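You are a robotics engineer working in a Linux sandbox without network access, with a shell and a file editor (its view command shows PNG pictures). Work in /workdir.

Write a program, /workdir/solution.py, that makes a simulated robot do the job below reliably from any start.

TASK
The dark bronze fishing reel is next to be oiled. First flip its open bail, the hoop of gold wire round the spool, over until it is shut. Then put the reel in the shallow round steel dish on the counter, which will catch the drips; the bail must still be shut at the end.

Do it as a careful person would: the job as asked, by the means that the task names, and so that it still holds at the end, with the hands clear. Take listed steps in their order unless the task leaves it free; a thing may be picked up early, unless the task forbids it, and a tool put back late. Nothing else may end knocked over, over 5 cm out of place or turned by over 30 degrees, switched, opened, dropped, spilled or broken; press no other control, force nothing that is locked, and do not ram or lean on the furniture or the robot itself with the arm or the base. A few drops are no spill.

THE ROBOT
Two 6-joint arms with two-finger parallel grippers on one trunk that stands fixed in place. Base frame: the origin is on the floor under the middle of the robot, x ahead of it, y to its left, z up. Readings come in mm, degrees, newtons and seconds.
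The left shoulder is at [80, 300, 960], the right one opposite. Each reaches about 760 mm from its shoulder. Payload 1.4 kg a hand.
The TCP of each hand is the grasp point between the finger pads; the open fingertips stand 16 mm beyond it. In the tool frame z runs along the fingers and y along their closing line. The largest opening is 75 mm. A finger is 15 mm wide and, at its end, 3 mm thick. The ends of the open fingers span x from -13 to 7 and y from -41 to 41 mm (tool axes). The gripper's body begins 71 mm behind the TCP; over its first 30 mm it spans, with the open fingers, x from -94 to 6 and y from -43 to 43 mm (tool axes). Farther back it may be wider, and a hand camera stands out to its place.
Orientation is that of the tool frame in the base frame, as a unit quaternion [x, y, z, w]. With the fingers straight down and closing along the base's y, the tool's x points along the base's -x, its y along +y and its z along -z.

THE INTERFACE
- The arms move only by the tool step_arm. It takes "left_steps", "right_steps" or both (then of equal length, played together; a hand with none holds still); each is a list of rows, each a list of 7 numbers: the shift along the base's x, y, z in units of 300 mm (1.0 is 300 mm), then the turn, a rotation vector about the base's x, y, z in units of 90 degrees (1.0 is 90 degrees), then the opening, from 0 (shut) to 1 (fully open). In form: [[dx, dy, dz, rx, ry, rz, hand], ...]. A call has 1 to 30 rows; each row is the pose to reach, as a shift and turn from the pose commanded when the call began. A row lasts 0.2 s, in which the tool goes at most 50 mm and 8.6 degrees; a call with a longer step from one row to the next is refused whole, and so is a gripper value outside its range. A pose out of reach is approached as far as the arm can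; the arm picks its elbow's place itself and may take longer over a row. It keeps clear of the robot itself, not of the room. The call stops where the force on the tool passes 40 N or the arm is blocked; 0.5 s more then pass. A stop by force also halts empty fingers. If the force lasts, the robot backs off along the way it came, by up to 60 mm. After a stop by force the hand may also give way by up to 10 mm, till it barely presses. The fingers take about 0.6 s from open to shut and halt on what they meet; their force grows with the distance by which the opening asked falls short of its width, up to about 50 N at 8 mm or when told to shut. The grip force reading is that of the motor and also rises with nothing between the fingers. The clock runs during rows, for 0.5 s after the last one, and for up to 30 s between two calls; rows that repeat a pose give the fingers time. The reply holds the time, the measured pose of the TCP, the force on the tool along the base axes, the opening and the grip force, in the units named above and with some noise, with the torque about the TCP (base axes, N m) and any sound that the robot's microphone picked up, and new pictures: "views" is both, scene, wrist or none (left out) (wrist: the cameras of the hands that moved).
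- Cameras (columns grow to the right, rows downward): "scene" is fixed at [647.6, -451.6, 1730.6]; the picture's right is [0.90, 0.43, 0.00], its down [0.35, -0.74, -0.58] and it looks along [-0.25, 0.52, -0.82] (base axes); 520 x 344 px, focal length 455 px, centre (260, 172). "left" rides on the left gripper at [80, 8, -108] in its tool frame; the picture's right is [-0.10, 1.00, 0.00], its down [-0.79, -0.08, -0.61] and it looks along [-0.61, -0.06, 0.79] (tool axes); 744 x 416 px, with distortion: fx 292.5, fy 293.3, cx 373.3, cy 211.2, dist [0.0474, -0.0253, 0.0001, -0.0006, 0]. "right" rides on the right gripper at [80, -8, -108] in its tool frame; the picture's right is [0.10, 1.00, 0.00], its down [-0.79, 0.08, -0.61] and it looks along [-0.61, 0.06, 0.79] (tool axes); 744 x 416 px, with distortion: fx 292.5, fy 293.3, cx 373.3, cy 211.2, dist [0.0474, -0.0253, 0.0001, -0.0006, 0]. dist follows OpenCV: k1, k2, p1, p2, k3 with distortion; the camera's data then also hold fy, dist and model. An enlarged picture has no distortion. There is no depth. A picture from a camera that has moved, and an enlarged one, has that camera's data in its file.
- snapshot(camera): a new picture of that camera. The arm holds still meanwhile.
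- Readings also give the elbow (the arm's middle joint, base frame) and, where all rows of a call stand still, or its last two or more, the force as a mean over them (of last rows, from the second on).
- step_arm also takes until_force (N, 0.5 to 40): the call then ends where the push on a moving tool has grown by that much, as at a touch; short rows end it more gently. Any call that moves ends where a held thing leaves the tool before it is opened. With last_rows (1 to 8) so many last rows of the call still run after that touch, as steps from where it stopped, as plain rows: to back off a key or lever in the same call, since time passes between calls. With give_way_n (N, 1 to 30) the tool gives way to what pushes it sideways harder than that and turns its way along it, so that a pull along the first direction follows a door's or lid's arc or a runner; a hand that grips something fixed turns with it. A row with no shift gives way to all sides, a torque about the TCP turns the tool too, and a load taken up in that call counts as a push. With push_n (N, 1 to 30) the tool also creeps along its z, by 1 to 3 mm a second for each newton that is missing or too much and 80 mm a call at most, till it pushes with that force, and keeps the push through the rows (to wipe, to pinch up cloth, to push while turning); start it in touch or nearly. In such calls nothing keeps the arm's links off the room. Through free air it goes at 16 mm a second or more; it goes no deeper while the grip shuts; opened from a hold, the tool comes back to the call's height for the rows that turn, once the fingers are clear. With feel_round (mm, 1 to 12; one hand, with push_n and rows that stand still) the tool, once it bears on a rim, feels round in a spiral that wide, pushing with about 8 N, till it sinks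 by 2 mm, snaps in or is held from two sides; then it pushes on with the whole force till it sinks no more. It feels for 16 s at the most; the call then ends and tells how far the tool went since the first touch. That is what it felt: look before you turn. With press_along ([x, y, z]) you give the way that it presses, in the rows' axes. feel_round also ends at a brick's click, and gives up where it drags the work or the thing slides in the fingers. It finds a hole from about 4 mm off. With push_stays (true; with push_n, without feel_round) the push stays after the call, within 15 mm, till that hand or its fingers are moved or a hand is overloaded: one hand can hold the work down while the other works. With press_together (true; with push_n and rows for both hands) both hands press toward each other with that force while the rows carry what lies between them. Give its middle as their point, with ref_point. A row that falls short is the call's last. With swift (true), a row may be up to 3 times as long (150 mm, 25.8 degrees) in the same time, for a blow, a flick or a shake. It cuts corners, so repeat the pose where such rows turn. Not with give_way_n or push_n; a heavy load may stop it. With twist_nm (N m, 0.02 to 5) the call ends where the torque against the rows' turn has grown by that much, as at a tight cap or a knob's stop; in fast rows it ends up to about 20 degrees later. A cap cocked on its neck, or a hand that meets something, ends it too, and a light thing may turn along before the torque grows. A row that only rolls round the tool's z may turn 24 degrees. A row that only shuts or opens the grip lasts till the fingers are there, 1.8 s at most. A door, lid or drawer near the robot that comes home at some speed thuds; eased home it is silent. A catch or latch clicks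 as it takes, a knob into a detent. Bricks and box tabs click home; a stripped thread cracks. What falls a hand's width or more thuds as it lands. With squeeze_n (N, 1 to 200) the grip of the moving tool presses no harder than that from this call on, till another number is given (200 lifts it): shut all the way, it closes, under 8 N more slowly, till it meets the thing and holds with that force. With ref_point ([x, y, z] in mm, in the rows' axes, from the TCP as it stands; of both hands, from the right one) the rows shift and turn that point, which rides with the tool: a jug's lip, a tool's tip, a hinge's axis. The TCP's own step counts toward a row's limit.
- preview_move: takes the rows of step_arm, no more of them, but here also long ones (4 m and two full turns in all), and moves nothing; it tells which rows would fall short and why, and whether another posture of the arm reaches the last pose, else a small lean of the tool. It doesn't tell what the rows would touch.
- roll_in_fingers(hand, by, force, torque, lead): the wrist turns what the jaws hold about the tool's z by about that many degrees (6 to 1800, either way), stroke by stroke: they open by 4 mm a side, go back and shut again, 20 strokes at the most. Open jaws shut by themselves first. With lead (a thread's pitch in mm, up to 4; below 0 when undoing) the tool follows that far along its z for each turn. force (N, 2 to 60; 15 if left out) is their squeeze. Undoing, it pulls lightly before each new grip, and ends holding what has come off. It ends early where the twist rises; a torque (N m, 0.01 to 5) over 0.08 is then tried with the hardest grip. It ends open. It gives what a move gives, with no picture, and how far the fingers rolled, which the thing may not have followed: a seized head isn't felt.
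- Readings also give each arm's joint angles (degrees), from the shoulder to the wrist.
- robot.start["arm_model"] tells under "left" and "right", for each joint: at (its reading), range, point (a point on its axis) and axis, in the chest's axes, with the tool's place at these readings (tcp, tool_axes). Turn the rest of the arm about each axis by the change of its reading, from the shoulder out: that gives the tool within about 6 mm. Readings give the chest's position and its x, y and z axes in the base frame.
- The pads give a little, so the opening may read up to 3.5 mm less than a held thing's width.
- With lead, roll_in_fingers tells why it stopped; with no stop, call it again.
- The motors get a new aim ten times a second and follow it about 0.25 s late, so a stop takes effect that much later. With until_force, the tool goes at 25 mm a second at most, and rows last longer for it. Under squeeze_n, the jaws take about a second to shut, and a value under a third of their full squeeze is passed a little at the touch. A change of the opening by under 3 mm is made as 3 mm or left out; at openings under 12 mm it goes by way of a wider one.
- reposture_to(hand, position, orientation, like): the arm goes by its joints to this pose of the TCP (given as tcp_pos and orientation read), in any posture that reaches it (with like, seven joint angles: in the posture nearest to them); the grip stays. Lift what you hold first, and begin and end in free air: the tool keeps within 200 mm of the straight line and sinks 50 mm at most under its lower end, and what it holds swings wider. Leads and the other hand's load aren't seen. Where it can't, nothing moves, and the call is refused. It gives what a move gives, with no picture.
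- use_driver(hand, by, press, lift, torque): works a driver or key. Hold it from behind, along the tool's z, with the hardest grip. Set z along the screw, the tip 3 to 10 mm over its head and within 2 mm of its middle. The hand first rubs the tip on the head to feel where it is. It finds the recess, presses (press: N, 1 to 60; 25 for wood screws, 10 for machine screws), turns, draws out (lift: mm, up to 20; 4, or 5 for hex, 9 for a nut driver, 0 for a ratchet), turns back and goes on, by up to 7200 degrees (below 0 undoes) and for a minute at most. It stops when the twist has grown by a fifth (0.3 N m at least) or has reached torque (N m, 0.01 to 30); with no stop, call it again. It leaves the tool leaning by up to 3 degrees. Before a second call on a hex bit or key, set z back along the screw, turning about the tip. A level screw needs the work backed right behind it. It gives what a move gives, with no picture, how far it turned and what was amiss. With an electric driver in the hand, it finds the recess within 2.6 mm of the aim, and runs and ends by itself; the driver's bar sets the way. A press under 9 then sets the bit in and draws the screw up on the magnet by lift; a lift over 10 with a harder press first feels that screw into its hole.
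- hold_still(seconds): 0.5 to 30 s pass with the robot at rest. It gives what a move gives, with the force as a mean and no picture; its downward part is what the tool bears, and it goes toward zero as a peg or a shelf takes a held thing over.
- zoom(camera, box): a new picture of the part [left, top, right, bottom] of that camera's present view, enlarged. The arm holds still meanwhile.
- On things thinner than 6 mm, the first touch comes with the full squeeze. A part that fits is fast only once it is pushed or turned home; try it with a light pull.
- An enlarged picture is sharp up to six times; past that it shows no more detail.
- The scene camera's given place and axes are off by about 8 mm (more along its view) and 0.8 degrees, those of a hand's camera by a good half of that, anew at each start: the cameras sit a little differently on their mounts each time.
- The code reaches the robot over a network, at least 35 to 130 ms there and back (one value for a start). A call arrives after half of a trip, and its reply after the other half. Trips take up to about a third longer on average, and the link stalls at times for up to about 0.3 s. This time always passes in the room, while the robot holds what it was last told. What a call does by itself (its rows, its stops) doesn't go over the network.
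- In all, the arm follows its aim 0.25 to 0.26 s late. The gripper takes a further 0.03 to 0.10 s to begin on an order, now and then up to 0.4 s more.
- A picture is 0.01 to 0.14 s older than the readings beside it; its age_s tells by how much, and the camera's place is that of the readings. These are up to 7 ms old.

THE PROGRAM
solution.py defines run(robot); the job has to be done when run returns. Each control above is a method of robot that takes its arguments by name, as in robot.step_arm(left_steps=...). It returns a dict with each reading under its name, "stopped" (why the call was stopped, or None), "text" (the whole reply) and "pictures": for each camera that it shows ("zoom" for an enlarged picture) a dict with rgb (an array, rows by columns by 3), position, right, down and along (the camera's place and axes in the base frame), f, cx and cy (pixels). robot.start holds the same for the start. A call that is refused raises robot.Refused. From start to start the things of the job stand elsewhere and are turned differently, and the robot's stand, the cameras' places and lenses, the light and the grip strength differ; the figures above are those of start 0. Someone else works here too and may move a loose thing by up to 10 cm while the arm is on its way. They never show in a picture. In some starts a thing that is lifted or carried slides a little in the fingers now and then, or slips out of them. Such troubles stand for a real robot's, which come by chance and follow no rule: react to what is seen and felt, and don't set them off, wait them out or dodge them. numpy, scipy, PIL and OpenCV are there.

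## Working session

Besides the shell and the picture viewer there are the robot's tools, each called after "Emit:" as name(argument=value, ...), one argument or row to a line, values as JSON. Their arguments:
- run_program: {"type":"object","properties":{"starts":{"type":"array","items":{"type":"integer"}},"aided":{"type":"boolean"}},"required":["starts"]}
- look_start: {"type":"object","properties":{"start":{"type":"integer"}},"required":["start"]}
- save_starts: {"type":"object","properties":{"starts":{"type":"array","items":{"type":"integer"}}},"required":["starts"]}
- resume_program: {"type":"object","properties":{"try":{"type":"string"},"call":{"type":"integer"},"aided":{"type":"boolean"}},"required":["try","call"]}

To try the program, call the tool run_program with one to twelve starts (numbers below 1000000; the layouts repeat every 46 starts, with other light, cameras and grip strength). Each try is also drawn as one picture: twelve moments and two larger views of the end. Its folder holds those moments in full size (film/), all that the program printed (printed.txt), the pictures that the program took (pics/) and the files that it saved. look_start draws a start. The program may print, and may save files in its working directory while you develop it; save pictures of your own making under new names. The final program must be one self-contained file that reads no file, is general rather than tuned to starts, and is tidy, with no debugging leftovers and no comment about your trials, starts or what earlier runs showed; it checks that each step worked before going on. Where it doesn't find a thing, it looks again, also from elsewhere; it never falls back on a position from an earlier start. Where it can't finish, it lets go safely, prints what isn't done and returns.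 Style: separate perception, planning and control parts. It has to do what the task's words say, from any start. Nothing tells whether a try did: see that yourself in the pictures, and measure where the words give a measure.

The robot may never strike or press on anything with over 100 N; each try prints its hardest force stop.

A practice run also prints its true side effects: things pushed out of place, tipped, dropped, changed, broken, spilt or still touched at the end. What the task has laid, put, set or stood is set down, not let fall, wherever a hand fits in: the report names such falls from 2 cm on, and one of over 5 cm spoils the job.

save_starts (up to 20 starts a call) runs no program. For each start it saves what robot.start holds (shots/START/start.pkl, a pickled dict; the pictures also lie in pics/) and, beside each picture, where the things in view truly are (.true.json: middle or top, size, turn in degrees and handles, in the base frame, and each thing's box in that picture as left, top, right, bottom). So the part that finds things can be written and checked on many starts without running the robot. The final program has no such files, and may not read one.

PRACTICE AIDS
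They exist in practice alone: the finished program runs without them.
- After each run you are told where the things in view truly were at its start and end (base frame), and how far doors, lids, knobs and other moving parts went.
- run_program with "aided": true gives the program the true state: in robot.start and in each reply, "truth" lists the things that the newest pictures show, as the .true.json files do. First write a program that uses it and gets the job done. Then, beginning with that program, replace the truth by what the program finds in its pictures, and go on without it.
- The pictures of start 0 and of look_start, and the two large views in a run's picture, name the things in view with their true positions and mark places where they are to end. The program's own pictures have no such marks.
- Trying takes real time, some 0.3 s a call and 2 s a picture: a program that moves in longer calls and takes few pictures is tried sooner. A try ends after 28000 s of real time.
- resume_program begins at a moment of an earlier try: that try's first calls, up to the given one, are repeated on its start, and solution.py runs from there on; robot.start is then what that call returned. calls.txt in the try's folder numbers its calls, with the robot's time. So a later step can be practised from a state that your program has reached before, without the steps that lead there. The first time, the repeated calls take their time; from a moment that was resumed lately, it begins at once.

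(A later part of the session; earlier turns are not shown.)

Emit:
run_program(
  starts=[185,186,187,189,194,195,196,203,204,228,215,217],
)

```text
start 185: the program ran to its end; ended at 160 s after 77 calls; force stops 0; side effects: none; picture: runs/029_start185/film.png
truly, at the start (base frame, mm): bronze reel bail middle [661.0, 131.0, 987.0], turned to 118.0 degrees (shut 0.0, open 118.0); bronze reel middle [588.0, 134.0, 949.0], turned -138.0 degrees; parts dish middle [561.0, -121.0, 911.0], turned -14.0 degrees; bronze reel spool middle [631.0, 129.0, 980.0], turned -138.0 degrees; bronze reel rotor middle [622.0, 115.0, 960.0], turned to -1.8 degrees (shut 0.0, open 360.0); bronze reel anti-reverse switch middle [630.0, 84.0, 944.0], turned to -22.0 degrees (shut -22.0, open 22.0)
truly, at the end (base frame, mm): bronze reel bail middle [584.0, -125.0, 1004.0], turned to -0.0 degrees (shut 0.0, open 118.0); bronze reel middle [537.0, -103.0, 951.0], turned -140.0 degrees; parts dish middle [561.0, -121.0, 911.0], turned -14.0 degrees
truly, parts that move: bronze reel bail turns from 0 (shut) to 118 (open) degrees: 118 at the start, -0 to 118 on the way, -0 at the end; bronze reel rotor turns from 0 (shut) to 360 (open) degrees: -1.8 at the start, -2.6 to 2.8 on the way, 2.8 at the end; bronze reel anti-reverse switch turns from -22 (shut) to 22 (open) degrees: -22 at the start, -22 to -22 on the way, -22 at the end; small silver reel rotor turns from 0 (shut) to 360 (open) degrees: -0 at the start, -0 to -0 on the way, -0 at the end; medium silver reel rotor turns from 0 (shut) to 360 (open) degrees: -0 at the start, -0 to -0 on the way, -0 at the end; medium silver reel bail turns from 0 (shut) to 118 (open) degrees: -0 at the start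, -0 to -0 on the way, -0 at the end; bronze reel crank turns from 0 (shut) to 360 (open) degrees: -0.3 at the start, -0.5 to 0.5 on the way, 0.5 at the end; bronze reel grip turns from 0 (shut) to 360 (open) degrees: 1.8 at the start, 1.8 to 16.8 on the way, 15.9 at the end
Done: the bail is shut and the reel lies in the dish.
Fl(63,9) Ll(67,21) calls 77 t 159 cpu 53 fails 0

start 186: the program ran to its end; ended at 145 s after 75 calls; force stops 0; side effects: none; picture: runs/029_start186/film.png
truly, at the start (base frame, mm): bronze reel bail middle [415.0, 27.0, 987.0], turned to 118.0 degrees (shut 0.0, open 118.0); bronze reel middle [475.0, 67.0, 949.0], turned 78.0 degrees; parts dish middle [396.0, -280.0, 911.0], turned -7.0 degrees; bronze reel anti-reverse switch middle [412.0, 83.0, 944.0], turned to -22.0 degrees (shut -22.0, open 22.0); bronze reel rotor middle [436.0, 62.0, 960.0], turned to -1.8 degrees (shut 0.0, open 360.0); bronze reel spool middle [438.0, 46.0, 980.0], turned 78.0 degrees; bronze reel drag knob middle [439.0, 28.0, 1002.0], turned 78.0 degrees; bronze reel crank middle [430.0, 40.0, 917.0], turned to -0.3 degrees (shut 0.0, open 360.0); bronze reel grip middle [420.0, -14.0, 917.0], turned to 1.9 degrees (shut 0.0, open 360.0)
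truly, at the end (base frame, mm): bronze reel bail middle [364.0, -292.0, 1003.0], turned to -0.0 degrees (shut 0.0, open 118.0); bronze reel middle [418.0, -289.0, 951.0], turned 69.0 degrees; parts dish middle [395.0, -281.0, 911.0], turned -7.0 degrees; bronze reel drag knob middle [380.0, -327.0, 1004.0], turned 69.0 degrees; bronze reel spool middle [380.0, -307.0, 982.0], turned 69.0 degrees; bronze reel rotor middle [380.0, -290.0, 963.0], turned to -3.3 degrees (shut 0.0, open 360.0); bronze reel anti-reverse switch middle [357.0, -266.0, 950.0], turned to -22.0 degrees (shut -22.0, open 22.0); bronze reel grip middle [353.0, -361.0, 917.0], turned to 2.0 degrees (shut 0.0, open 360.0); bronze reel crank middle [369.0, -309.0, 920.0], turned to -0.6 degrees (shut 0.0, open 360.0)
truly, parts that move: bronze reel bail turns from 0 (shut) to 118 (open) degrees: 118 at the start, -0 to 118 on the way, -0 at the end; bronze reel anti-reverse switch turns from -22 (shut) to 22 (open) degrees: -22 at the start, -22 to -22 on the way, -22 at the end; bronze reel rotor turns from 0 (shut) to 360 (open) degrees: -1.8 at the start, -3.5 to -1.8 on the way, -3.3 at the end; bronze reel crank turns from 0 (shut) to 360 (open) degrees: -0.3 at the start, -0.7 to -0.3 on the way, -0.6 at the end; bronze reel grip turns from 0 (shut) to 360 (open) degrees: 1.9 at the start, 1.9 to 2 on the way, 2 at the end; medium silver reel rotor turns from 0 (shut) to 360 (open) degrees: -0 at the start, -0 to -0 on the way, -0 at the end; medium silver reel crank turns from 0 (shut) to 360 (open) degrees: -0 at the start, -0 to -0 on the way, -0 at the end; small silver reel rotor turns from 0 (shut) to 360 (open) degrees: -0 at the start, -0 to -0 on the way, -0 at the end
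Done: the bail is shut and the reel lies in the dish.
Fr(-5,27) Lr(-64,40) calls 75 t 145 cpu 55 fails 0

start 187: the program ran to its end; ended at 144 s after 72 calls; force stops 0; side effects: none; picture: runs/029_start187/film.png
truly, at the start (base frame, mm): bronze reel bail middle [457.0, -52.0, 987.0], turned to 118.0 degrees (shut 0.0, open 118.0); bronze reel middle [499.0, 7.0, 949.0], turned 100.0 degrees; parts dish middle [412.0, -173.0, 911.0], turned 1.0 degrees; bronze reel anti-reverse switch middle [434.0, -2.0, 944.0], turned to -22.0 degrees (shut -22.0, open 22.0); bronze reel rotor middle [465.0, -12.0, 960.0], turned to 0.7 degrees (shut 0.0, open 360.0); bronze reel spool middle [472.0, -27.0, 980.0], turned 100.0 degrees; bronze reel drag knob middle [480.0, -43.0, 1002.0], turned 100.0 degrees; bronze reel crank middle [467.0, -35.0, 917.0], turned to 0.1 degrees (shut 0.0, open 360.0); bronze reel grip middle [477.0, -89.0, 917.0], turned to 4.2 degrees (shut 0.0, open 360.0)
truly, at the end (base frame, mm): bronze reel bail middle [390.0, -195.0, 1004.0], turned to -0.0 degrees (shut 0.0, open 118.0); bronze reel middle [439.0, -172.0, 951.0], turned 90.0 degrees; parts dish middle [412.0, -173.0, 911.0], turned 0.0 degrees; bronze reel drag knob middle [418.0, -222.0, 1003.0], turned 90.0 degrees; bronze reel spool middle [410.0, -203.0, 982.0], turned 90.0 degrees; bronze reel grip middle [404.0, -264.0, 917.0], turned to 5.3 degrees (shut 0.0, open 360.0); bronze reel rotor middle [403.0, -187.0, 963.0], turned to -1.9 degrees (shut 0.0, open 360.0); bronze reel anti-reverse switch middle [373.0, -173.0, 950.0], turned to -22.0 degrees (shut -22.0, open 22.0); bronze reel crank middle [401.0, -209.0, 920.0], turned to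 -0.4 degrees (shut 0.0, open 360.0)
truly, parts that move: bronze reel bail turns from 0 (shut) to 118 (open) degrees: 118 at the start, -0 to 118 on the way, -0 at the end; bronze reel anti-reverse switch turns from -22 (shut) to 22 (open) degrees: -22 at the start, -22 to -22 on the way, -22 at the end; bronze reel rotor turns from 0 (shut) to 360 (open) degrees: 0.7 at the start, -2 to 0.7 on the way, -1.9 at the end; bronze reel crank turns from 0 (shut) to 360 (open) degrees: 0.1 at the start, -0.4 to 0.1 on the way, -0.4 at the end; bronze reel grip turns from 0 (shut) to 360 (open) degrees: 4.2 at the start, 4.2 to 5.3 on the way, 5.3 at the end; large silver reel bail turns from 0 (shut) to 118 (open) degrees: -0 at the start, -0 to -0 on the way, -0 at the end; medium silver reel rotor turns from 0 (shut) to 360 (open) degrees: -0 at the start, -0 to -0 on the way, -0 at the end; large silver reel rotor turns from 0 (shut) to 360 (open) degrees: 0 at the start, 0 to 0 on the way, 0 at the end
Done: the bail is shut and the reel lies in the dish.
Fr(-41,11) Lr(-64,40) calls 72 t 143 cpu 55 fails 0

start 189: the program ran to its end; ended at 218 s after 103 calls; force stops 0; side effects: none; picture: runs/029_start189/film.png
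truly, at the start (base frame, mm): bronze reel bail middle [619.0, 208.0, 986.0], turned to 118.0 degrees (shut 0.0, open 118.0); bronze reel middle [565.0, 257.0, 949.0], turned -177.0 degrees; parts dish middle [497.0, -113.0, 911.0], turned -122.0 degrees; bronze reel rotor middle [580.0, 220.0, 960.0], turned to -2.8 degrees (shut 0.0, open 360.0); bronze reel crank middle [603.0, 220.0, 917.0], turned to -0.5 degrees (shut 0.0, open 360.0); bronze reel spool middle [595.0, 226.0, 980.0], turned -177.0 degrees; bronze reel drag knob middle [613.0, 232.0, 1002.0], turned -177.0 degrees; bronze reel grip middle [657.0, 223.0, 917.0], turned to 1.9 degrees (shut 0.0, open 360.0)
truly, at the end (base frame, mm): bronze reel bail middle [527.0, -112.0, 1003.0], turned to -0.0 degrees (shut 0.0, open 118.0); bronze reel middle [474.0, -100.0, 951.0], turned -128.0 degrees; parts dish middle [497.0, -113.0, 911.0], turned -122.0 degrees
truly, parts that move: bronze reel bail turns from 0 (shut) to 118 (open) degrees: 118 at the start, -0 to 118 on the way, -0 at the end; bronze reel rotor turns from 0 (shut) to 360 (open) degrees: -2.8 at the start, -3.6 to -2.8 on the way, -3.5 at the end; bronze reel crank turns from 0 (shut) to 360 (open) degrees: -0.5 at the start, -0.7 to -0.5 on the way, -0.7 at the end; bronze reel grip turns from 0 (shut) to 360 (open) degrees: 1.9 at the start, 0.7 to 3.2 on the way, 3.2 at the end; medium silver reel rotor turns from 0 (shut) to 360 (open) degrees: -0 at the start, -0 to -0 on the way, -0 at the end; small silver reel rotor turns from 0 (shut) to 360 (open) degrees: -0 at the start, -0 to -0 on the way, -0 at the end; small silver reel crank turns from 0 (shut) to 360 (open) degrees: -0 at the start, -0 to -0 on the way, -0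 at the end; small silver reel bail turns from 0 (shut) to 118 (open) degrees: -0 at the start, -0 to -0 on the way, -0 at the end
Done: the bail is shut and the reel lies in the dish.
Tl(132,15) Fl(56,6) Ll(61,37) calls 103 t 218 cpu 85 fails 0

start 194: the program ran to its end; ended at 175 s after 91 calls; force stops 0; side effects: none; picture: runs/029_start194/film.png
truly, at the start (base frame, mm): bronze reel bail middle [592.0, 269.0, 986.0], turned to 118.0 degrees (shut 0.0, open 118.0); bronze reel middle [532.0, 227.0, 949.0], turned -101.0 degrees; parts dish middle [627.0, -161.0, 911.0], turned 78.0 degrees; bronze reel crank middle [577.0, 256.0, 917.0], turned to -0.5 degrees (shut 0.0, open 360.0); bronze reel grip middle [586.0, 310.0, 917.0], turned to 1.7 degrees (shut 0.0, open 360.0); bronze reel rotor middle [571.0, 233.0, 960.0], turned to -2.8 degrees (shut 0.0, open 360.0); bronze reel spool middle [569.0, 249.0, 980.0], turned -101.0 degrees; bronze reel drag knob middle [568.0, 268.0, 1002.0], turned -101.0 degrees
truly, at the end (base frame, mm): bronze reel bail middle [642.0, -142.0, 1004.0], turned to -0.0 degrees (shut 0.0, open 118.0); bronze reel middle [595.0, -164.0, 951.0], turned -90.0 degrees; parts dish middle [627.0, -161.0, 911.0], turned 78.0 degrees
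truly, parts that move: bronze reel bail turns from 0 (shut) to 118 (open) degrees: 118 at the start, -0 to 118 on the way, -0 at the end; bronze reel crank turns from 0 (shut) to 360 (open) degrees: -0.5 at the start, -0.7 to 0.5 on the way, 0.5 at the end; bronze reel grip turns from 0 (shut) to 360 (open) degrees: 1.7 at the start, 1.7 to 4.8 on the way, 4.8 at the end; bronze reel rotor turns from 0 (shut) to 360 (open) degrees: -2.8 at the start, -3.5 to 2.4 on the way, 2.4 at the end; small silver reel rotor turns from 0 (shut) to 360 (open) degrees: -0 at the start, -0 to -0 on the way, -0 at the end; small silver reel crank turns from 0 (shut) to 360 (open) degrees: -0 at the start, -0 to -0 on the way, -0 at the end; small silver reel bail turns from 0 (shut) to 118 (open) degrees: -0 at the start, -0 to -0 on the way, -0 at the end; small silver reel grip turns from 0 (shut) to 360 (open) degrees: 0 at the start, 0 to 0 on the way, 0 at the end
Setback: the left arm stopped short: stopped in row 2 (left hand): the arm was blocked; the commanded pose is now the measured one
Done: the bail is shut and the reel lies in the dish.
Fl(40,15) Ll(67,21) calls 91 t 174 cpu 57 fails 0

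start 195: the program ran to its end; ended at 149 s after 73 calls; force stops 0; side effects: none; picture: runs/029_start195/film.png
truly, at the start (base frame, mm): bronze reel bail middle [526.0, 68.0, 987.0], turned to 118.0 degrees (shut 0.0, open 118.0); bronze reel middle [496.0, 2.0, 949.0], turned -69.0 degrees; parts dish middle [453.0, -157.0, 911.0], turned 43.0 degrees; bronze reel grip middle [500.0, 100.0, 917.0], turned to 1.9 degrees (shut 0.0, open 360.0); bronze reel drag knob middle [505.0, 55.0, 1002.0], turned -69.0 degrees; bronze reel spool middle [517.0, 40.0, 980.0], turned -69.0 degrees; bronze reel crank middle [520.0, 49.0, 917.0], turned to -0.3 degrees (shut 0.0, open 360.0); bronze reel rotor middle [526.0, 27.0, 960.0], turned to -1.7 degrees (shut 0.0, open 360.0)
truly, at the end (base frame, mm): bronze reel bail middle [470.0, -134.0, 1003.0], turned to -0.0 degrees (shut 0.0, open 118.0); bronze reel middle [425.0, -166.0, 951.0], turned -80.0 degrees; parts dish middle [453.0, -157.0, 911.0], turned 43.0 degrees; bronze reel drag knob middle [438.0, -113.0, 1003.0], turned -80.0 degrees; bronze reel spool middle [448.0, -130.0, 982.0], turned -80.0 degrees; bronze reel rotor middle [458.0, -145.0, 963.0], turned to -3.2 degrees (shut 0.0, open 360.0); bronze reel anti-reverse switch middle [490.0, -153.0, 950.0], turned to -22.0 degrees (shut -22.0, open 22.0); bronze reel crank middle [457.0, -123.0, 920.0], turned to -0.6 degrees (shut 0.0, open 360.0)
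truly, parts that move: bronze reel bail turns from 0 (shut) to 118 (open) degrees: 118 at the start, -0 to 118 on the way, -0 at the end; bronze reel grip turns from 0 (shut) to 360 (open) degrees: 1.9 at the start, 1.9 to 4.3 on the way, 4.3 at the end; bronze reel crank turns from 0 (shut) to 360 (open) degrees: -0.3 at the start, -0.7 to -0.3 on the way, -0.6 at the end; bronze reel rotor turns from 0 (shut) to 360 (open) degrees: -1.7 at the start, -3.5 to -1.7 on the way, -3.2 at the end; small silver reel rotor turns from 0 (shut) to 360 (open) degrees: -0 at the start, -0 to -0 on the way, -0 at the end; small silver reel crank turns from 0 (shut) to 360 (open) degrees: -0 at the start, -0 to -0 on the way, -0 at the end; small silver reel grip turns from 0 (shut) to 360 (open) degrees: 0 at the start, 0 to 0 on the way, 0 at the end; small silver reel bail turns from 0 (shut) to 118 (open) degrees: -0 at the start, -0 to -0 on the way, -0 at the end
Done: the bail is shut and the reel lies in the dish.
Fl(-2,13) Ll(23,49) calls 73 t 148 cpu 53 fails 0

start 196: the program ran to its end; ended at 210 s after 108 calls; force stops 0; side effects: none; picture: runs/029_start196/film.png
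truly, at the start (base frame, mm): bronze reel bail middle [653.0, 120.0, 987.0], turned to 118.0 degrees (shut 0.0, open 118.0); bronze reel middle [590.0, 157.0, 949.0], turned -166.0 degrees; parts dish middle [517.0, -227.0, 911.0], turned -140.0 degrees; bronze reel rotor middle [612.0, 124.0, 960.0], turned to -1.8 degrees (shut 0.0, open 360.0); bronze reel spool middle [626.0, 132.0, 980.0], turned -166.0 degrees; bronze reel drag knob middle [642.0, 142.0, 1002.0], turned -166.0 degrees; bronze reel anti-reverse switch middle [604.0, 93.0, 944.0], turned to -22.0 degrees (shut -22.0, open 22.0); bronze reel crank middle [634.0, 128.0, 917.0], turned to -0.3 degrees (shut 0.0, open 360.0); bronze reel grip middle [687.0, 142.0, 917.0], turned to 1.9 degrees (shut 0.0, open 360.0)
truly, at the end (base frame, mm): bronze reel bail middle [530.0, -203.0, 1003.0], turned to -0.0 degrees (shut 0.0, open 118.0); bronze reel middle [487.0, -236.0, 951.0], turned -78.0 degrees; parts dish middle [517.0, -227.0, 911.0], turned -140.0 degrees; bronze reel drag knob middle [497.0, -183.0, 1003.0], turned -78.0 degrees; bronze reel spool middle [509.0, -199.0, 982.0], turned -78.0 degrees; bronze reel rotor middle [518.0, -214.0, 963.0], turned to -3.5 degrees (shut 0.0, open 360.0); bronze reel anti-reverse switch middle [551.0, -221.0, 950.0], turned to -22.0 degrees (shut -22.0, open 22.0); bronze reel crank middle [516.0, -192.0, 920.0], turned to -0.7 degrees (shut 0.0, open 360.0)
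truly, parts that move: bronze reel bail turns from 0 (shut) to 118 (open) degrees: 118 at the start, -0 to 118 on the way, -0 at the end; bronze reel rotor turns from 0 (shut) to 360 (open) degrees: -1.8 at the start, -3.5 to -1.8 on the way, -3.5 at the end; bronze reel anti-reverse switch turns from -22 (shut) to 22 (open) degrees: -22 at the start, -22 to -22 on the way, -22 at the end; bronze reel crank turns from 0 (shut) to 360 (open) degrees: -0.3 at the start, -0.7 to -0.3 on the way, -0.7 at the end; bronze reel grip turns from 0 (shut) to 360 (open) degrees: 1.9 at the start, 0.6 to 3.3 on the way, 2.5 at the end; medium silver reel rotor turns from 0 (shut) to 360 (open) degrees: -0 at the start, -0 to -0 on the way, -0 at the end; medium silver reel bail turns from 0 (shut) to 118 (open) degrees: -0 at the start, -0 to -0 on the way, -0 at the end; small silver reel rotor turns from 0 (shut) to 360 (open) degrees: -0 at the start, -0 to -0 on the way, -0 at the end
Done: the bail is shut and the reel lies in the dish.
Tr(147,17) Fl(-2,13) Lr(61,37) calls 108 t 209 cpu 69 fails 0

start 203: the program ran to its end; ended at 149 s after 74 calls; force stops 0; side effects: none; picture: runs/029_start203/film.png
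truly, at the start (base frame, mm): bronze reel bail middle [566.0, 140.0, 987.0], turned to 118.0 degrees (shut 0.0, open 118.0); bronze reel middle [497.0, 165.0, 949.0], turned -156.0 degrees; parts dish middle [565.0, -41.0, 911.0], turned -41.0 degrees; bronze reel spool middle [537.0, 147.0, 980.0], turned -156.0 degrees; bronze reel rotor middle [524.0, 137.0, 960.0], turned to -2.0 degrees (shut 0.0, open 360.0); bronze reel drag knob middle [551.0, 159.0, 1002.0], turned -156.0 degrees; bronze reel crank middle [546.0, 145.0, 917.0], turned to -0.4 degrees (shut 0.0, open 360.0); bronze reel grip middle [596.0, 167.0, 917.0], turned to 1.8 degrees (shut 0.0, open 360.0)
truly, at the end (base frame, mm): bronze reel bail middle [588.0, -50.0, 1003.0], turned to -0.0 degrees (shut 0.0, open 118.0); bronze reel middle [543.0, -19.0, 951.0], turned -150.0 degrees; parts dish middle [565.0, -41.0, 911.0], turned -41.0 degrees
truly, parts that move: bronze reel bail turns from 0 (shut) to 118 (open) degrees: 118 at the start, -0 to 118 on the way, -0 at the end; bronze reel rotor turns from 0 (shut) to 360 (open) degrees: -2 at the start, -3.5 to -1.9 on the way, -3 at the end; bronze reel crank turns from 0 (shut) to 360 (open) degrees: -0.4 at the start, -0.7 to -0.4 on the way, -0.6 at the end; bronze reel grip turns from 0 (shut) to 360 (open) degrees: 1.8 at the start, 1.6 to 6.9 on the way, 6.4 at the end; small silver reel rotor turns from 0 (shut) to 360 (open) degrees: -0 at the start, -0 to -0 on the way, -0 at the end; small silver reel crank turns from 0 (shut) to 360 (open) degrees: -0 at the start, -0 to -0 on the way, -0 at the end; small silver reel bail turns from 0 (shut) to 118 (open) degrees: -0 at the start, -0 to -0 on the way, -0 at the end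; small silver reel grip turns from 0 (shut) to 360 (open) degrees: 0 at the start, 0 to 0 on the way, 0 at the end
Done: the bail is shut and the reel lies in the dish.
Fl(67,27) Ll(67,21) calls 74 t 148 cpu 51 fails 0

start 204: the program ran to its end; ended at 204 s after 87 calls; force stops 0; side effects: none; picture: runs/029_start204/film.png
truly, at the start (base frame, mm): bronze reel bail middle [626.0, 129.0, 987.0], turned to 118.0 degrees (shut 0.0, open 118.0); bronze reel middle [690.0, 164.0, 949.0], turned 73.0 degrees; parts dish middle [581.0, -216.0, 911.0], turned -61.0 degrees; bronze reel crank middle [643.0, 140.0, 917.0], turned to -0.3 degrees (shut 0.0, open 360.0); bronze reel rotor middle [650.0, 162.0, 960.0], turned to -1.7 degrees (shut 0.0, open 360.0); bronze reel spool middle [650.0, 146.0, 980.0], turned 73.0 degrees; bronze reel grip middle [627.0, 88.0, 917.0], turned to 1.9 degrees (shut 0.0, open 360.0); bronze reel drag knob middle [650.0, 127.0, 1002.0], turned 73.0 degrees
truly, at the end (base frame, mm): bronze reel bail middle [556.0, -194.0, 1004.0], turned to -0.0 degrees (shut 0.0, open 118.0); bronze reel middle [579.0, -242.0, 951.0], turned 0.0 degrees; parts dish middle [579.0, -215.0, 911.0], turned -61.0 degrees; bronze reel drag knob middle [529.0, -221.0, 1003.0], turned 0.0 degrees; bronze reel spool middle [548.0, -213.0, 982.0], turned 0.0 degrees; bronze reel grip middle [487.0, -207.0, 917.0], turned to 8.7 degrees (shut 0.0, open 360.0); bronze reel rotor middle [564.0, -207.0, 963.0], turned to -1.9 degrees (shut 0.0, open 360.0)
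truly, parts that move: bronze reel bail turns from 0 (shut) to 118 (open) degrees: 118 at the start, -0 to 118 on the way, -0 at the end; bronze reel crank turns from 0 (shut) to 360 (open) degrees: -0.3 at the start, -0.4 to 0.3 on the way, -0.4 at the end; bronze reel rotor turns from 0 (shut) to 360 (open) degrees: -1.7 at the start, -1.9 to 1.5 on the way, -1.9 at the end; bronze reel grip turns from 0 (shut) to 360 (open) degrees: 1.9 at the start, 1.9 to 8.7 on the way, 8.7 at the end; bronze reel anti-reverse switch turns from -22 (shut) to 22 (open) degrees: -22 at the start, -22 to -22 on the way, -22 at the end; small silver reel rotor turns from 0 (shut) to 360 (open) degrees: -0 at the start, -0 to -0 on the way, -0 at the end; small silver reel bail turns from 0 (shut) to 118 (open) degrees: -0 at the start, -0 to -0 on the way, -0 at the end; small silver reel crank turns from 0 (shut) to 360 (open) degrees: -0 at the start, -0 to -0 on the way, -0 at the end
Done: the bail is shut and the reel lies in the dish.
Fl(-72,12) Ll(-64,18) calls 87 t 204 cpu 80 fails 2

start 228: the program ran to its end; ended at 200 s after 108 calls; force stops 0; side effects: none; picture: runs/029_start228/film.png
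truly, at the start (base frame, mm): bronze reel bail middle [658.0, 68.0, 986.0], turned to 118.0 degrees (shut 0.0, open 118.0); bronze reel middle [666.0, 140.0, 949.0], turned 127.0 degrees; parts dish middle [554.0, -44.0, 911.0], turned 25.0 degrees; bronze reel anti-reverse switch middle [613.0, 102.0, 944.0], turned to -22.0 degrees (shut -22.0, open 22.0); bronze reel rotor middle [645.0, 108.0, 960.0], turned to -2.8 degrees (shut 0.0, open 360.0); bronze reel spool middle [658.0, 98.0, 980.0], turned 127.0 degrees; bronze reel drag knob middle [673.0, 87.0, 1002.0], turned 127.0 degrees; bronze reel crank middle [658.0, 89.0, 917.0], turned to -0.5 degrees (shut 0.0, open 360.0)
truly, at the end (base frame, mm): bronze reel bail middle [529.0, -62.0, 1003.0], turned to -0.0 degrees (shut 0.0, open 118.0); bronze reel middle [582.0, -47.0, 951.0], turned 80.0 degrees; parts dish middle [554.0, -44.0, 911.0], turned 25.0 degrees
truly, parts that move: bronze reel bail turns from 0 (shut) to 118 (open) degrees: 118 at the start, -0 to 118 on the way, -0 at the end; bronze reel anti-reverse switch turns from -22 (shut) to 22 (open) degrees: -22 at the start, -22 to -22 on the way, -22 at the end; bronze reel rotor turns from 0 (shut) to 360 (open) degrees: -2.8 at the start, -3.5 to -2.8 on the way, -3.5 at the end; bronze reel crank turns from 0 (shut) to 360 (open) degrees: -0.5 at the start, -0.7 to -0.5 on the way, -0.7 at the end; bronze reel grip turns from 0 (shut) to 360 (open) degrees: 1.7 at the start, 1.2 to 7 on the way, 6.9 at the end; medium silver reel rotor turns from 0 (shut) to 360 (open) degrees: -0 at the start, -0 to -0 on the way, -0 at the end; medium silver reel bail turns from 0 (shut) to 118 (open) degrees: -0 at the start, -0 to -0 on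 the way, -0 at the end; large silver reel bail turns from 0 (shut) to 118 (open) degrees: -0 at the start, -0 to -0 on the way, -0 at the end
Done: the bail is shut and the reel lies in the dish.
Tl(179,17) Fr(-35,7) Lr(-64,40) calls 108 t 199 cpu 69 fails 0

start 215: the program ran to its end; ended at 155 s after 73 calls; force stops 0; side effects: none; picture: runs/029_start215/film.png
truly, at the start (base frame, mm): bronze reel bail middle [645.0, 44.0, 987.0], turned to 118.0 degrees (shut 0.0, open 118.0); bronze reel middle [572.0, 49.0, 949.0], turned -140.0 degrees; parts dish middle [576.0, -201.0, 911.0], turned 21.0 degrees; bronze reel drag knob middle [625.0, 58.0, 1002.0], turned -140.0 degrees; bronze reel spool middle [615.0, 43.0, 980.0], turned -140.0 degrees; bronze reel rotor middle [606.0, 29.0, 960.0], turned to -1.4 degrees (shut 0.0, open 360.0); bronze reel grip middle [666.0, 79.0, 917.0], turned to 4.0 degrees (shut 0.0, open 360.0); bronze reel anti-reverse switch middle [613.0, -2.0, 944.0], turned to -22.0 degrees (shut -22.0, open 22.0)
truly, at the end (base frame, mm): bronze reel bail middle [593.0, -177.0, 1003.0], turned to -0.0 degrees (shut 0.0, open 118.0); bronze reel middle [549.0, -209.0, 951.0], turned -80.0 degrees; parts dish middle [576.0, -201.0, 911.0], turned 21.0 degrees; bronze reel drag knob middle [562.0, -156.0, 1003.0], turned -80.0 degrees; bronze reel spool middle [572.0, -173.0, 982.0], turned -80.0 degrees; bronze reel rotor middle [581.0, -188.0, 963.0], turned to -3.4 degrees (shut 0.0, open 360.0)
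truly, parts that move: bronze reel bail turns from 0 (shut) to 118 (open) degrees: 118 at the start, -0 to 118 on the way, -0 at the end; bronze reel rotor turns from 0 (shut) to 360 (open) degrees: -1.4 at the start, -3.7 to -1.4 on the way, -3.4 at the end; bronze reel grip turns from 0 (shut) to 360 (open) degrees: 4 at the start, 2.2 to 7.3 on the way, 2.3 at the end; bronze reel anti-reverse switch turns from -22 (shut) to 22 (open) degrees: -22 at the start, -22 to -22 on the way, -22 at the end; small silver reel rotor turns from 0 (shut) to 360 (open) degrees: -0 at the start, -0 to -0 on the way, -0 at the end; small silver reel bail turns from 0 (shut) to 118 (open) degrees: -0 at the start, -0 to -0 on the way, -0 at the end; small silver reel crank turns from 0 (shut) to 360 (open) degrees: -0 at the start, -0 to -0 on the way, -0 at the end; small silver reel grip turns from 0 (shut) to 360 (open) degrees: 0 at the start, 0 to 0 on the way, 0 at the end
Done: the bail is shut and the reel lies in the dish.
Fl(58,4) Ll(61,15) calls 73 t 154 cpu 54 fails 0

start 217: the program ran to its end; ended at 147 s after 75 calls; force stops 0; side effects: none; picture: runs/029_start217/film.png
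truly, at the start (base frame, mm): bronze reel bail middle [504.0, 52.0, 986.0], turned to 118.0 degrees (shut 0.0, open 118.0); bronze reel middle [568.0, 86.0, 949.0], turned 73.0 degrees; parts dish middle [486.0, -120.0, 911.0], turned 33.0 degrees; bronze reel anti-reverse switch middle [506.0, 108.0, 944.0], turned to -22.0 degrees (shut -22.0, open 22.0); bronze reel rotor middle [529.0, 85.0, 960.0], turned to -2.8 degrees (shut 0.0, open 360.0); bronze reel spool middle [529.0, 69.0, 980.0], turned 73.0 degrees; bronze reel drag knob middle [528.0, 50.0, 1002.0], turned 73.0 degrees; bronze reel crank middle [521.0, 63.0, 917.0], turned to -0.5 degrees (shut 0.0, open 360.0); bronze reel grip middle [505.0, 11.0, 917.0], turned to 1.9 degrees (shut 0.0, open 360.0)
truly, at the end (base frame, mm): bronze reel bail middle [459.0, -130.0, 1004.0], turned to -0.0 degrees (shut 0.0, open 118.0); bronze reel middle [512.0, -124.0, 951.0], turned 71.0 degrees; parts dish middle [486.0, -120.0, 911.0], turned 33.0 degrees; bronze reel drag knob middle [475.0, -165.0, 1003.0], turned 71.0 degrees; bronze reel spool middle [474.0, -145.0, 982.0], turned 71.0 degrees; bronze reel grip middle [449.0, -200.0, 917.0], turned to 6.0 degrees (shut 0.0, open 360.0); bronze reel rotor middle [473.0, -127.0, 963.0], turned to -0.2 degrees (shut 0.0, open 360.0); bronze reel crank middle [464.0, -147.0, 920.0], turned to -0.0 degrees (shut 0.0, open 360.0)
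truly, parts that move: bronze reel bail turns from 0 (shut) to 118 (open) degrees: 118 at the start, -0 to 118 on the way, -0 at the end; bronze reel anti-reverse switch turns from -22 (shut) to 22 (open) degrees: -22 at the start, -22 to -22 on the way, -22 at the end; bronze reel rotor turns from 0 (shut) to 360 (open) degrees: -2.8 at the start, -3.5 to -0.2 on the way, -0.2 at the end; bronze reel crank turns from 0 (shut) to 360 (open) degrees: -0.5 at the start, -0.7 to -0 on the way, -0 at the end; bronze reel grip turns from 0 (shut) to 360 (open) degrees: 1.9 at the start, 1.9 to 6 on the way, 6 at the end; medium silver reel rotor turns from 0 (shut) to 360 (open) degrees: -0 at the start, -0 to -0 on the way, -0 at the end; medium silver reel bail turns from 0 (shut) to 118 (open) degrees: -0 at the start, -0 to -0 on the way, -0 at the end; large silver reel bail turns from 0 (shut) to 118 (open) degrees: -0 at the start, -0 to -0 on the way, -0 at the end
Done: the bail is shut and the reel lies in the dish.
Fr(-14,17) Lr(-64,40) calls 75 t 146 cpu 53 fails 1
```

```bash
cd /workdir; cat runs/029_start194/notes.txt | head -80; cat runs/029_start194/calls.txt | cut -c1-150 | head -100
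```

```text
c0 t0 survey 
c6 t14 find scene reel
   #0 c8 scene reel 0.62 995 ok bail 118 0 d [ 0.1 -0.3  5.8 -3.9  7.3  0.1] 
c8 t14 find scene dish
   #1 c10 scene dish 0.58 716 ok  d [-0.  -0.1 -0.  -3.3  6.6  0.1] 
c11 t14 choose_step 
c11 t14 inspect left reel
   #2 c14 left left 0.79 231 ok  d  
   #3 c15 left reel 0.68 994 ok bail 118 0 d [-0.   0.1 -0.2  3.6  2.2  0. ] 
c15 t55 flip Fl(40,15)
   #4 c18 left left 0.84 253 ok  d  
   #5 c19 left reel 0.69 880 ok bail 118 0 d [ 0.3 -0.  -0.5 -3.1  1.5 -0.3] 
c19 t62 set_grip (('left', 0), array([507.7, 345. , 986.3]))
c27 t74 back_out 
c27 t74 set_grip (('left', 0), array([ 538.2,  268.3, 1030.8]))
c29 t77 survey 
c31 t82 set_grip (('left', 75.0), array([ 281.3,  403.6, 1217.4]))
   #6 c33 scene reel 0.62 990 ok bail 0 0 d [ 0.  -0.1  0.4 -0.1 -0.7 -0.1] 
   #7 c34 scene dish 0.56 708 ok  d [ 0.  -0.   0.  -0.2 -0.4  0. ] 
c34 t83 choose_step 
c34 t83 inspect left dish
   #8 c38 left dish 0.38 614 ok  d [-0.1  0.  -0.  -5.9 -4.8  0.1] 
c38 t95 inspect left reel
   #9 c41 left reel 0.64 945 ok bail 0 0 d [ 0.6  0.3 -0.6  3.8  2.3 -0.6] 
c41 t103 pick_up Ll(67,21)
   #10 c44 left reel 0.71 810 ok bail 0 0 d [-0.2  0.4  0.2  0.5 -0.2 -0.7] 
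c50 t114 set_grip (('left', 0), array([563.7, 258.4, 989.7]))
c53 t118 deliver 
   #11 c55 left reel 0.61 674 ok bail 0 0 d [ 0.6  0.1 -0.9 -0.1 -1.4 -1. ] 
   #12 c59 scene dish 0.52 367 ok  d [-0.   0.  -0.   0.   0.2 -0. ] 
   #13 c61 left reel 0.61 694 ok bail 0 0 d [ 0.2  0.1 -0.3 -0.2 -0.1 -0.1] 
c61 t134 set_down (array([ 630.6, -148.5,  961. ]), array([ -0.1,   0.3,   0.8,   1.7,   2.1, -36.3]))
STOP 65 stopped in row 2 (left hand): the arm was blocked; the commanded pose is now the measured one
SETBACK the left arm stopped short: stopped in row 2 (left hand): the arm was blocked; the commanded pose is now the measured one
c65 t140 deliver 
   #14 c71 left reel 0.61 708 ok bail 0 0 d [-0.1  0.2 -0.8 -0.8 -0.2  0. ] 
   #15 c74 scene dish 0.53 334 ok  d [ 0.   0.   0.   0.1 -0.   0. ] 
   #16 c76 left reel 0.62 712 ok bail 0 0 d [ 0.1  0.1  0.1 -0.1  0.  -0.1] 
c76 t151 set_down (array([ 630.7, -148.5,  961. ]), array([ -1.1,  -1. ,  -0.1,  -0.5,  -0.4, -22.2]))
c84 t162 set_grip (('left', 75.0), array([ 614.4, -121.7,  990.9]))
c85 t163 back_out 
c85 t163 set_grip (('left', 75.0), array([ 614.3, -121.7,  990.9]))
c87 t166 survey 
   #18 c90 scene reel 0.62 942 ok bail 0 3 d [-0.7 -0.3 -1.3 -3.9 -0.9  0.2] 
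   #19 c91 scene dish 0.56 396 ok  d [ 0.   0.  -0.  -0.2  0.2  0. ] 
1 1.4 s step_arm
2 6.4 s step_arm
3 7.5 s hold_still
4 8.9 s step_arm
5 13.1 s step_arm
6 14.2 s hold_still
7 14.3 s snapshot
8 22.9 s zoom
9 24.1 s snapshot
10 25.7 s zoom
11 26.3 s snapshot
12 53.7 s step_arm
13 54.8 s hold_still
14 54.8 s snapshot
15 55.4 s zoom
16 61.3 s step_arm
17 62.4 s hold_still
18 62.5 s snapshot
19 63.0 s zoom
20 64.9 s step_arm
21 66.5 s step_arm
22 67.3 s step_arm
23 68.2 s step_arm
24 69.0 s step_arm
25 70.3 s step_arm
26 71.1 s step_arm
27 74.1 s step_arm
28 75.1 s step_arm
29 77.3 s step_arm
30 80.5 s step_arm
31 81.6 s hold_still
32 83.0 s step_arm
33 83.0 s zoom
34 83.6 s zoom
35 92.3 s step_arm
36 93.5 s step_arm
37 94.8 s hold_still
38 94.8 s zoom
39 101.6 s step_arm
40 102.7 s hold_still
41 102.8 s zoom
42 106.4 s step_arm
43 107.5 s hold_still
44 107.5 s zoom
45 109.7 s step_arm
46 110.5 s step_arm
47 111.8 s step_arm
48 112.6 s step_arm
49 113.4 s step_arm
50 114.2 s step_arm
51 115.9 s step_arm
52 116.7 s step_arm
53 117.9 s step_arm
54 119.0 s hold_still
55 119.1 s snapshot
56 128.2 s step_arm
57 131.0 s step_arm
58 132.1 s hold_still
59 132.2 s zoom
60 133.6 s hold_still
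61 133.7 s snapshot
62 136.4 s step_arm
63 137.8 s step_arm
64 138.8 s step_arm
65 140.2 s step_arm
66 141.3 s hold_still
67 142.1 s reposture_to
68 143.1 s step_arm
69 144.3 s step_arm
70 145.4 s hold_still
71 145.5 s snapshot
72 148.2 s step_arm
73 149.3 s hold_still
74 149.4 s zoom
75 150.7 s hold_still
76 150.8 s snapshot
77 153.5 s step_arm
78 154.5 s step_arm
79 155.6 s step_arm
80 156.4 s step_arm
81 157.2 s step_arm
82 158.3 s step_arm
83 160.9 s step_arm
84 161.7 s step_arm
85 162.9 s step_arm
86 163.8 s step_arm
87 166.1 s step_arm
88 172.7 s step_arm
89 173.8 s hold_still
90 173.8 s zoom
91 175.3 s zoom
```

View /workdir/runs/029_start194/film.png

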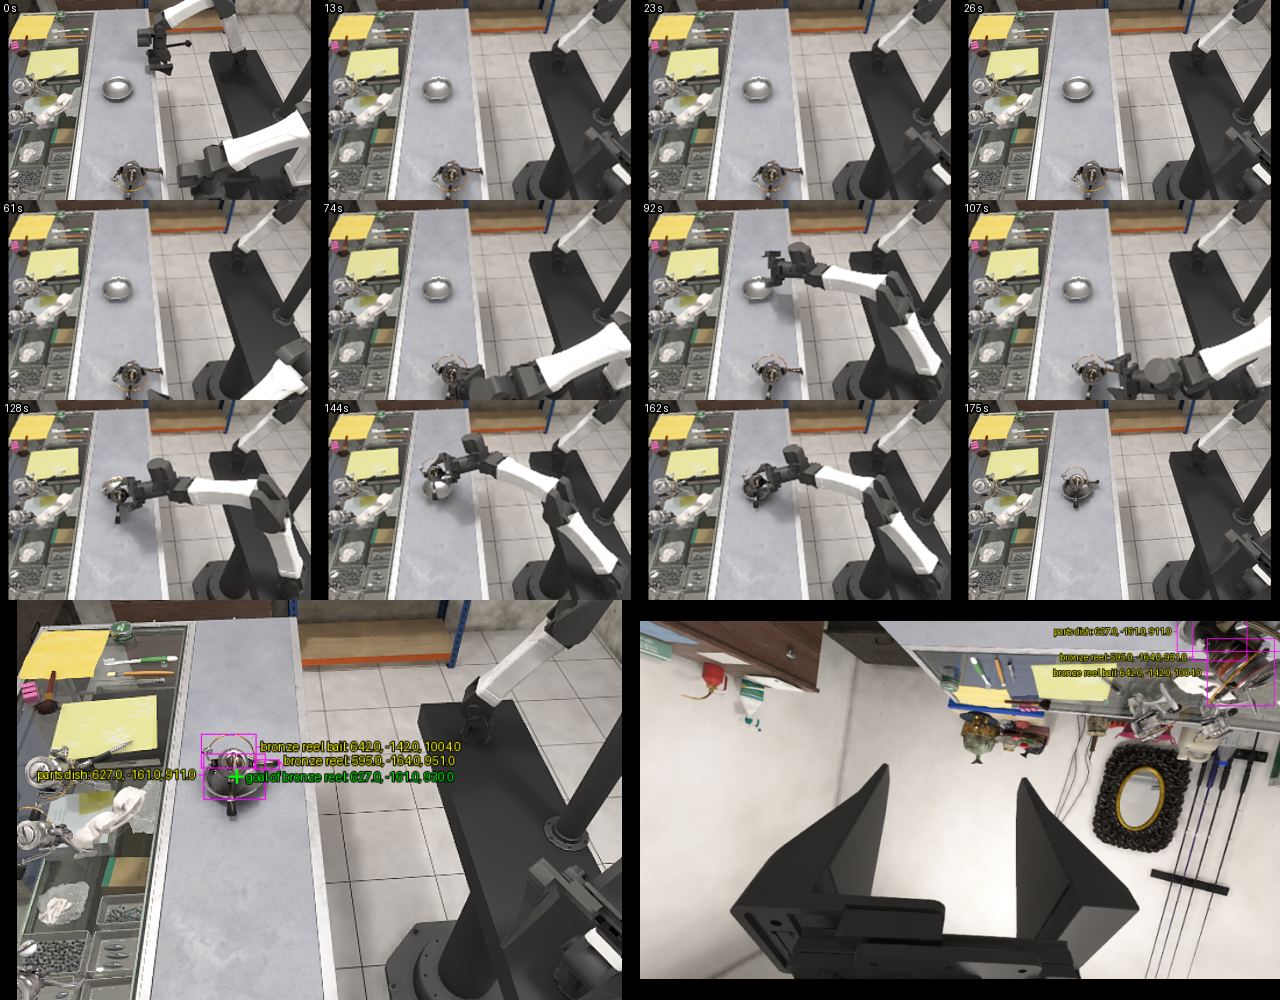

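```bash
cd /workdir; cat dev/c1.py; OMP_NUM_THREADS=1 python3 dev/c1.py 029_start194 left 60 70
```

```text
import pickle,sys,numpy as np
np.set_printoptions(precision=1,suppress=True,linewidth=200)
C=pickle.load(open(f'/workdir/runs/{sys.argv[1]}/calls.pkl','rb'));h=sys.argv[2]
for i in range(int(sys.argv[3]),int(sys.argv[4])):
    k,kw,o=C[i]
    if h+'_tcp_pos' in o: print(i,k[:6],len(kw.get(h+'_steps',[])),'t',o.get('t'),np.array(o[h+'_tcp_pos']),'F',np.array(o[h+'_force']),'open',o[h+'_opening'],'gf',o[h+'_gripper_force'],np.array(o[h+'_joint angles']).round(),[l[:80] for l in o['text'].split('\n') if 'sound' in l or 'heard' in l])
    else: print(i,k)
60 hold_s 0 t 133.6 [ 613.9 -126.  1041.6] F [-7.1  7.7 -5.9] open 56.4 gf 51.6 [ 44.  56.   0.  41.  13. 131.  63.] []
61 snapshot
62 step_a 1 t 136.4 [ 614.8 -124.4 1039.2] F [-7.6  7.  -5.6] open 56.4 gf 51.9 [ 44.  57.   0.  40.  15. 131.  64.] []
63 step_a 4 t 137.8 [ 615.6 -124.6 1005.9] F [ 10.8 -12.   -3. ] open 56.4 gf 51.7 [ 44.  57.   0.  47.   8. 132.  64.] []
64 step_a 2 t 138.8 [ 616.6 -123.9 1007.9] F [10.1 -9.2 -3.8] open 56.4 gf 51.6 [ 44.  57.   0.  47.   8. 132.  64.] []
65 step_a 2 t 140.2 [ 614.6 -123.5 1002.9] F [ 0.   1.1 -0.8] open 56.3 gf 51.4 [ 44.  56.   0.  47.   9. 131.  63.] []
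66 hold_s 0 t 141.3 [ 614.6 -123.5 1002.8] F [-0.3 -0.1 -0.9] open 56.3 gf 51.1 [ 44.  56.   0.  47.   9. 131.  63.] []
67 repost 0 t 142.1 [ 614.  -123.9 1001.8] F [-8.2  8.1 -3. ] open 56.3 gf 50.7 [ 44.  57.   0.  47.   9. 131.  63.] []
68 step_a 2 t 143.1 [ 614.7 -123.4 1005.2] F [-6.2  6.  -7. ] open 56.3 gf 51.1 [ 44.  56.   0.  47.   9. 131.  63.] []
69 step_a 3 t 144.3 [ 614.3 -123.6 1048.5] F [-11.1  12.   -8.4] open 56.3 gf 50.9 [ 44.  58.   0.  35.  18. 131.  63.] []
```

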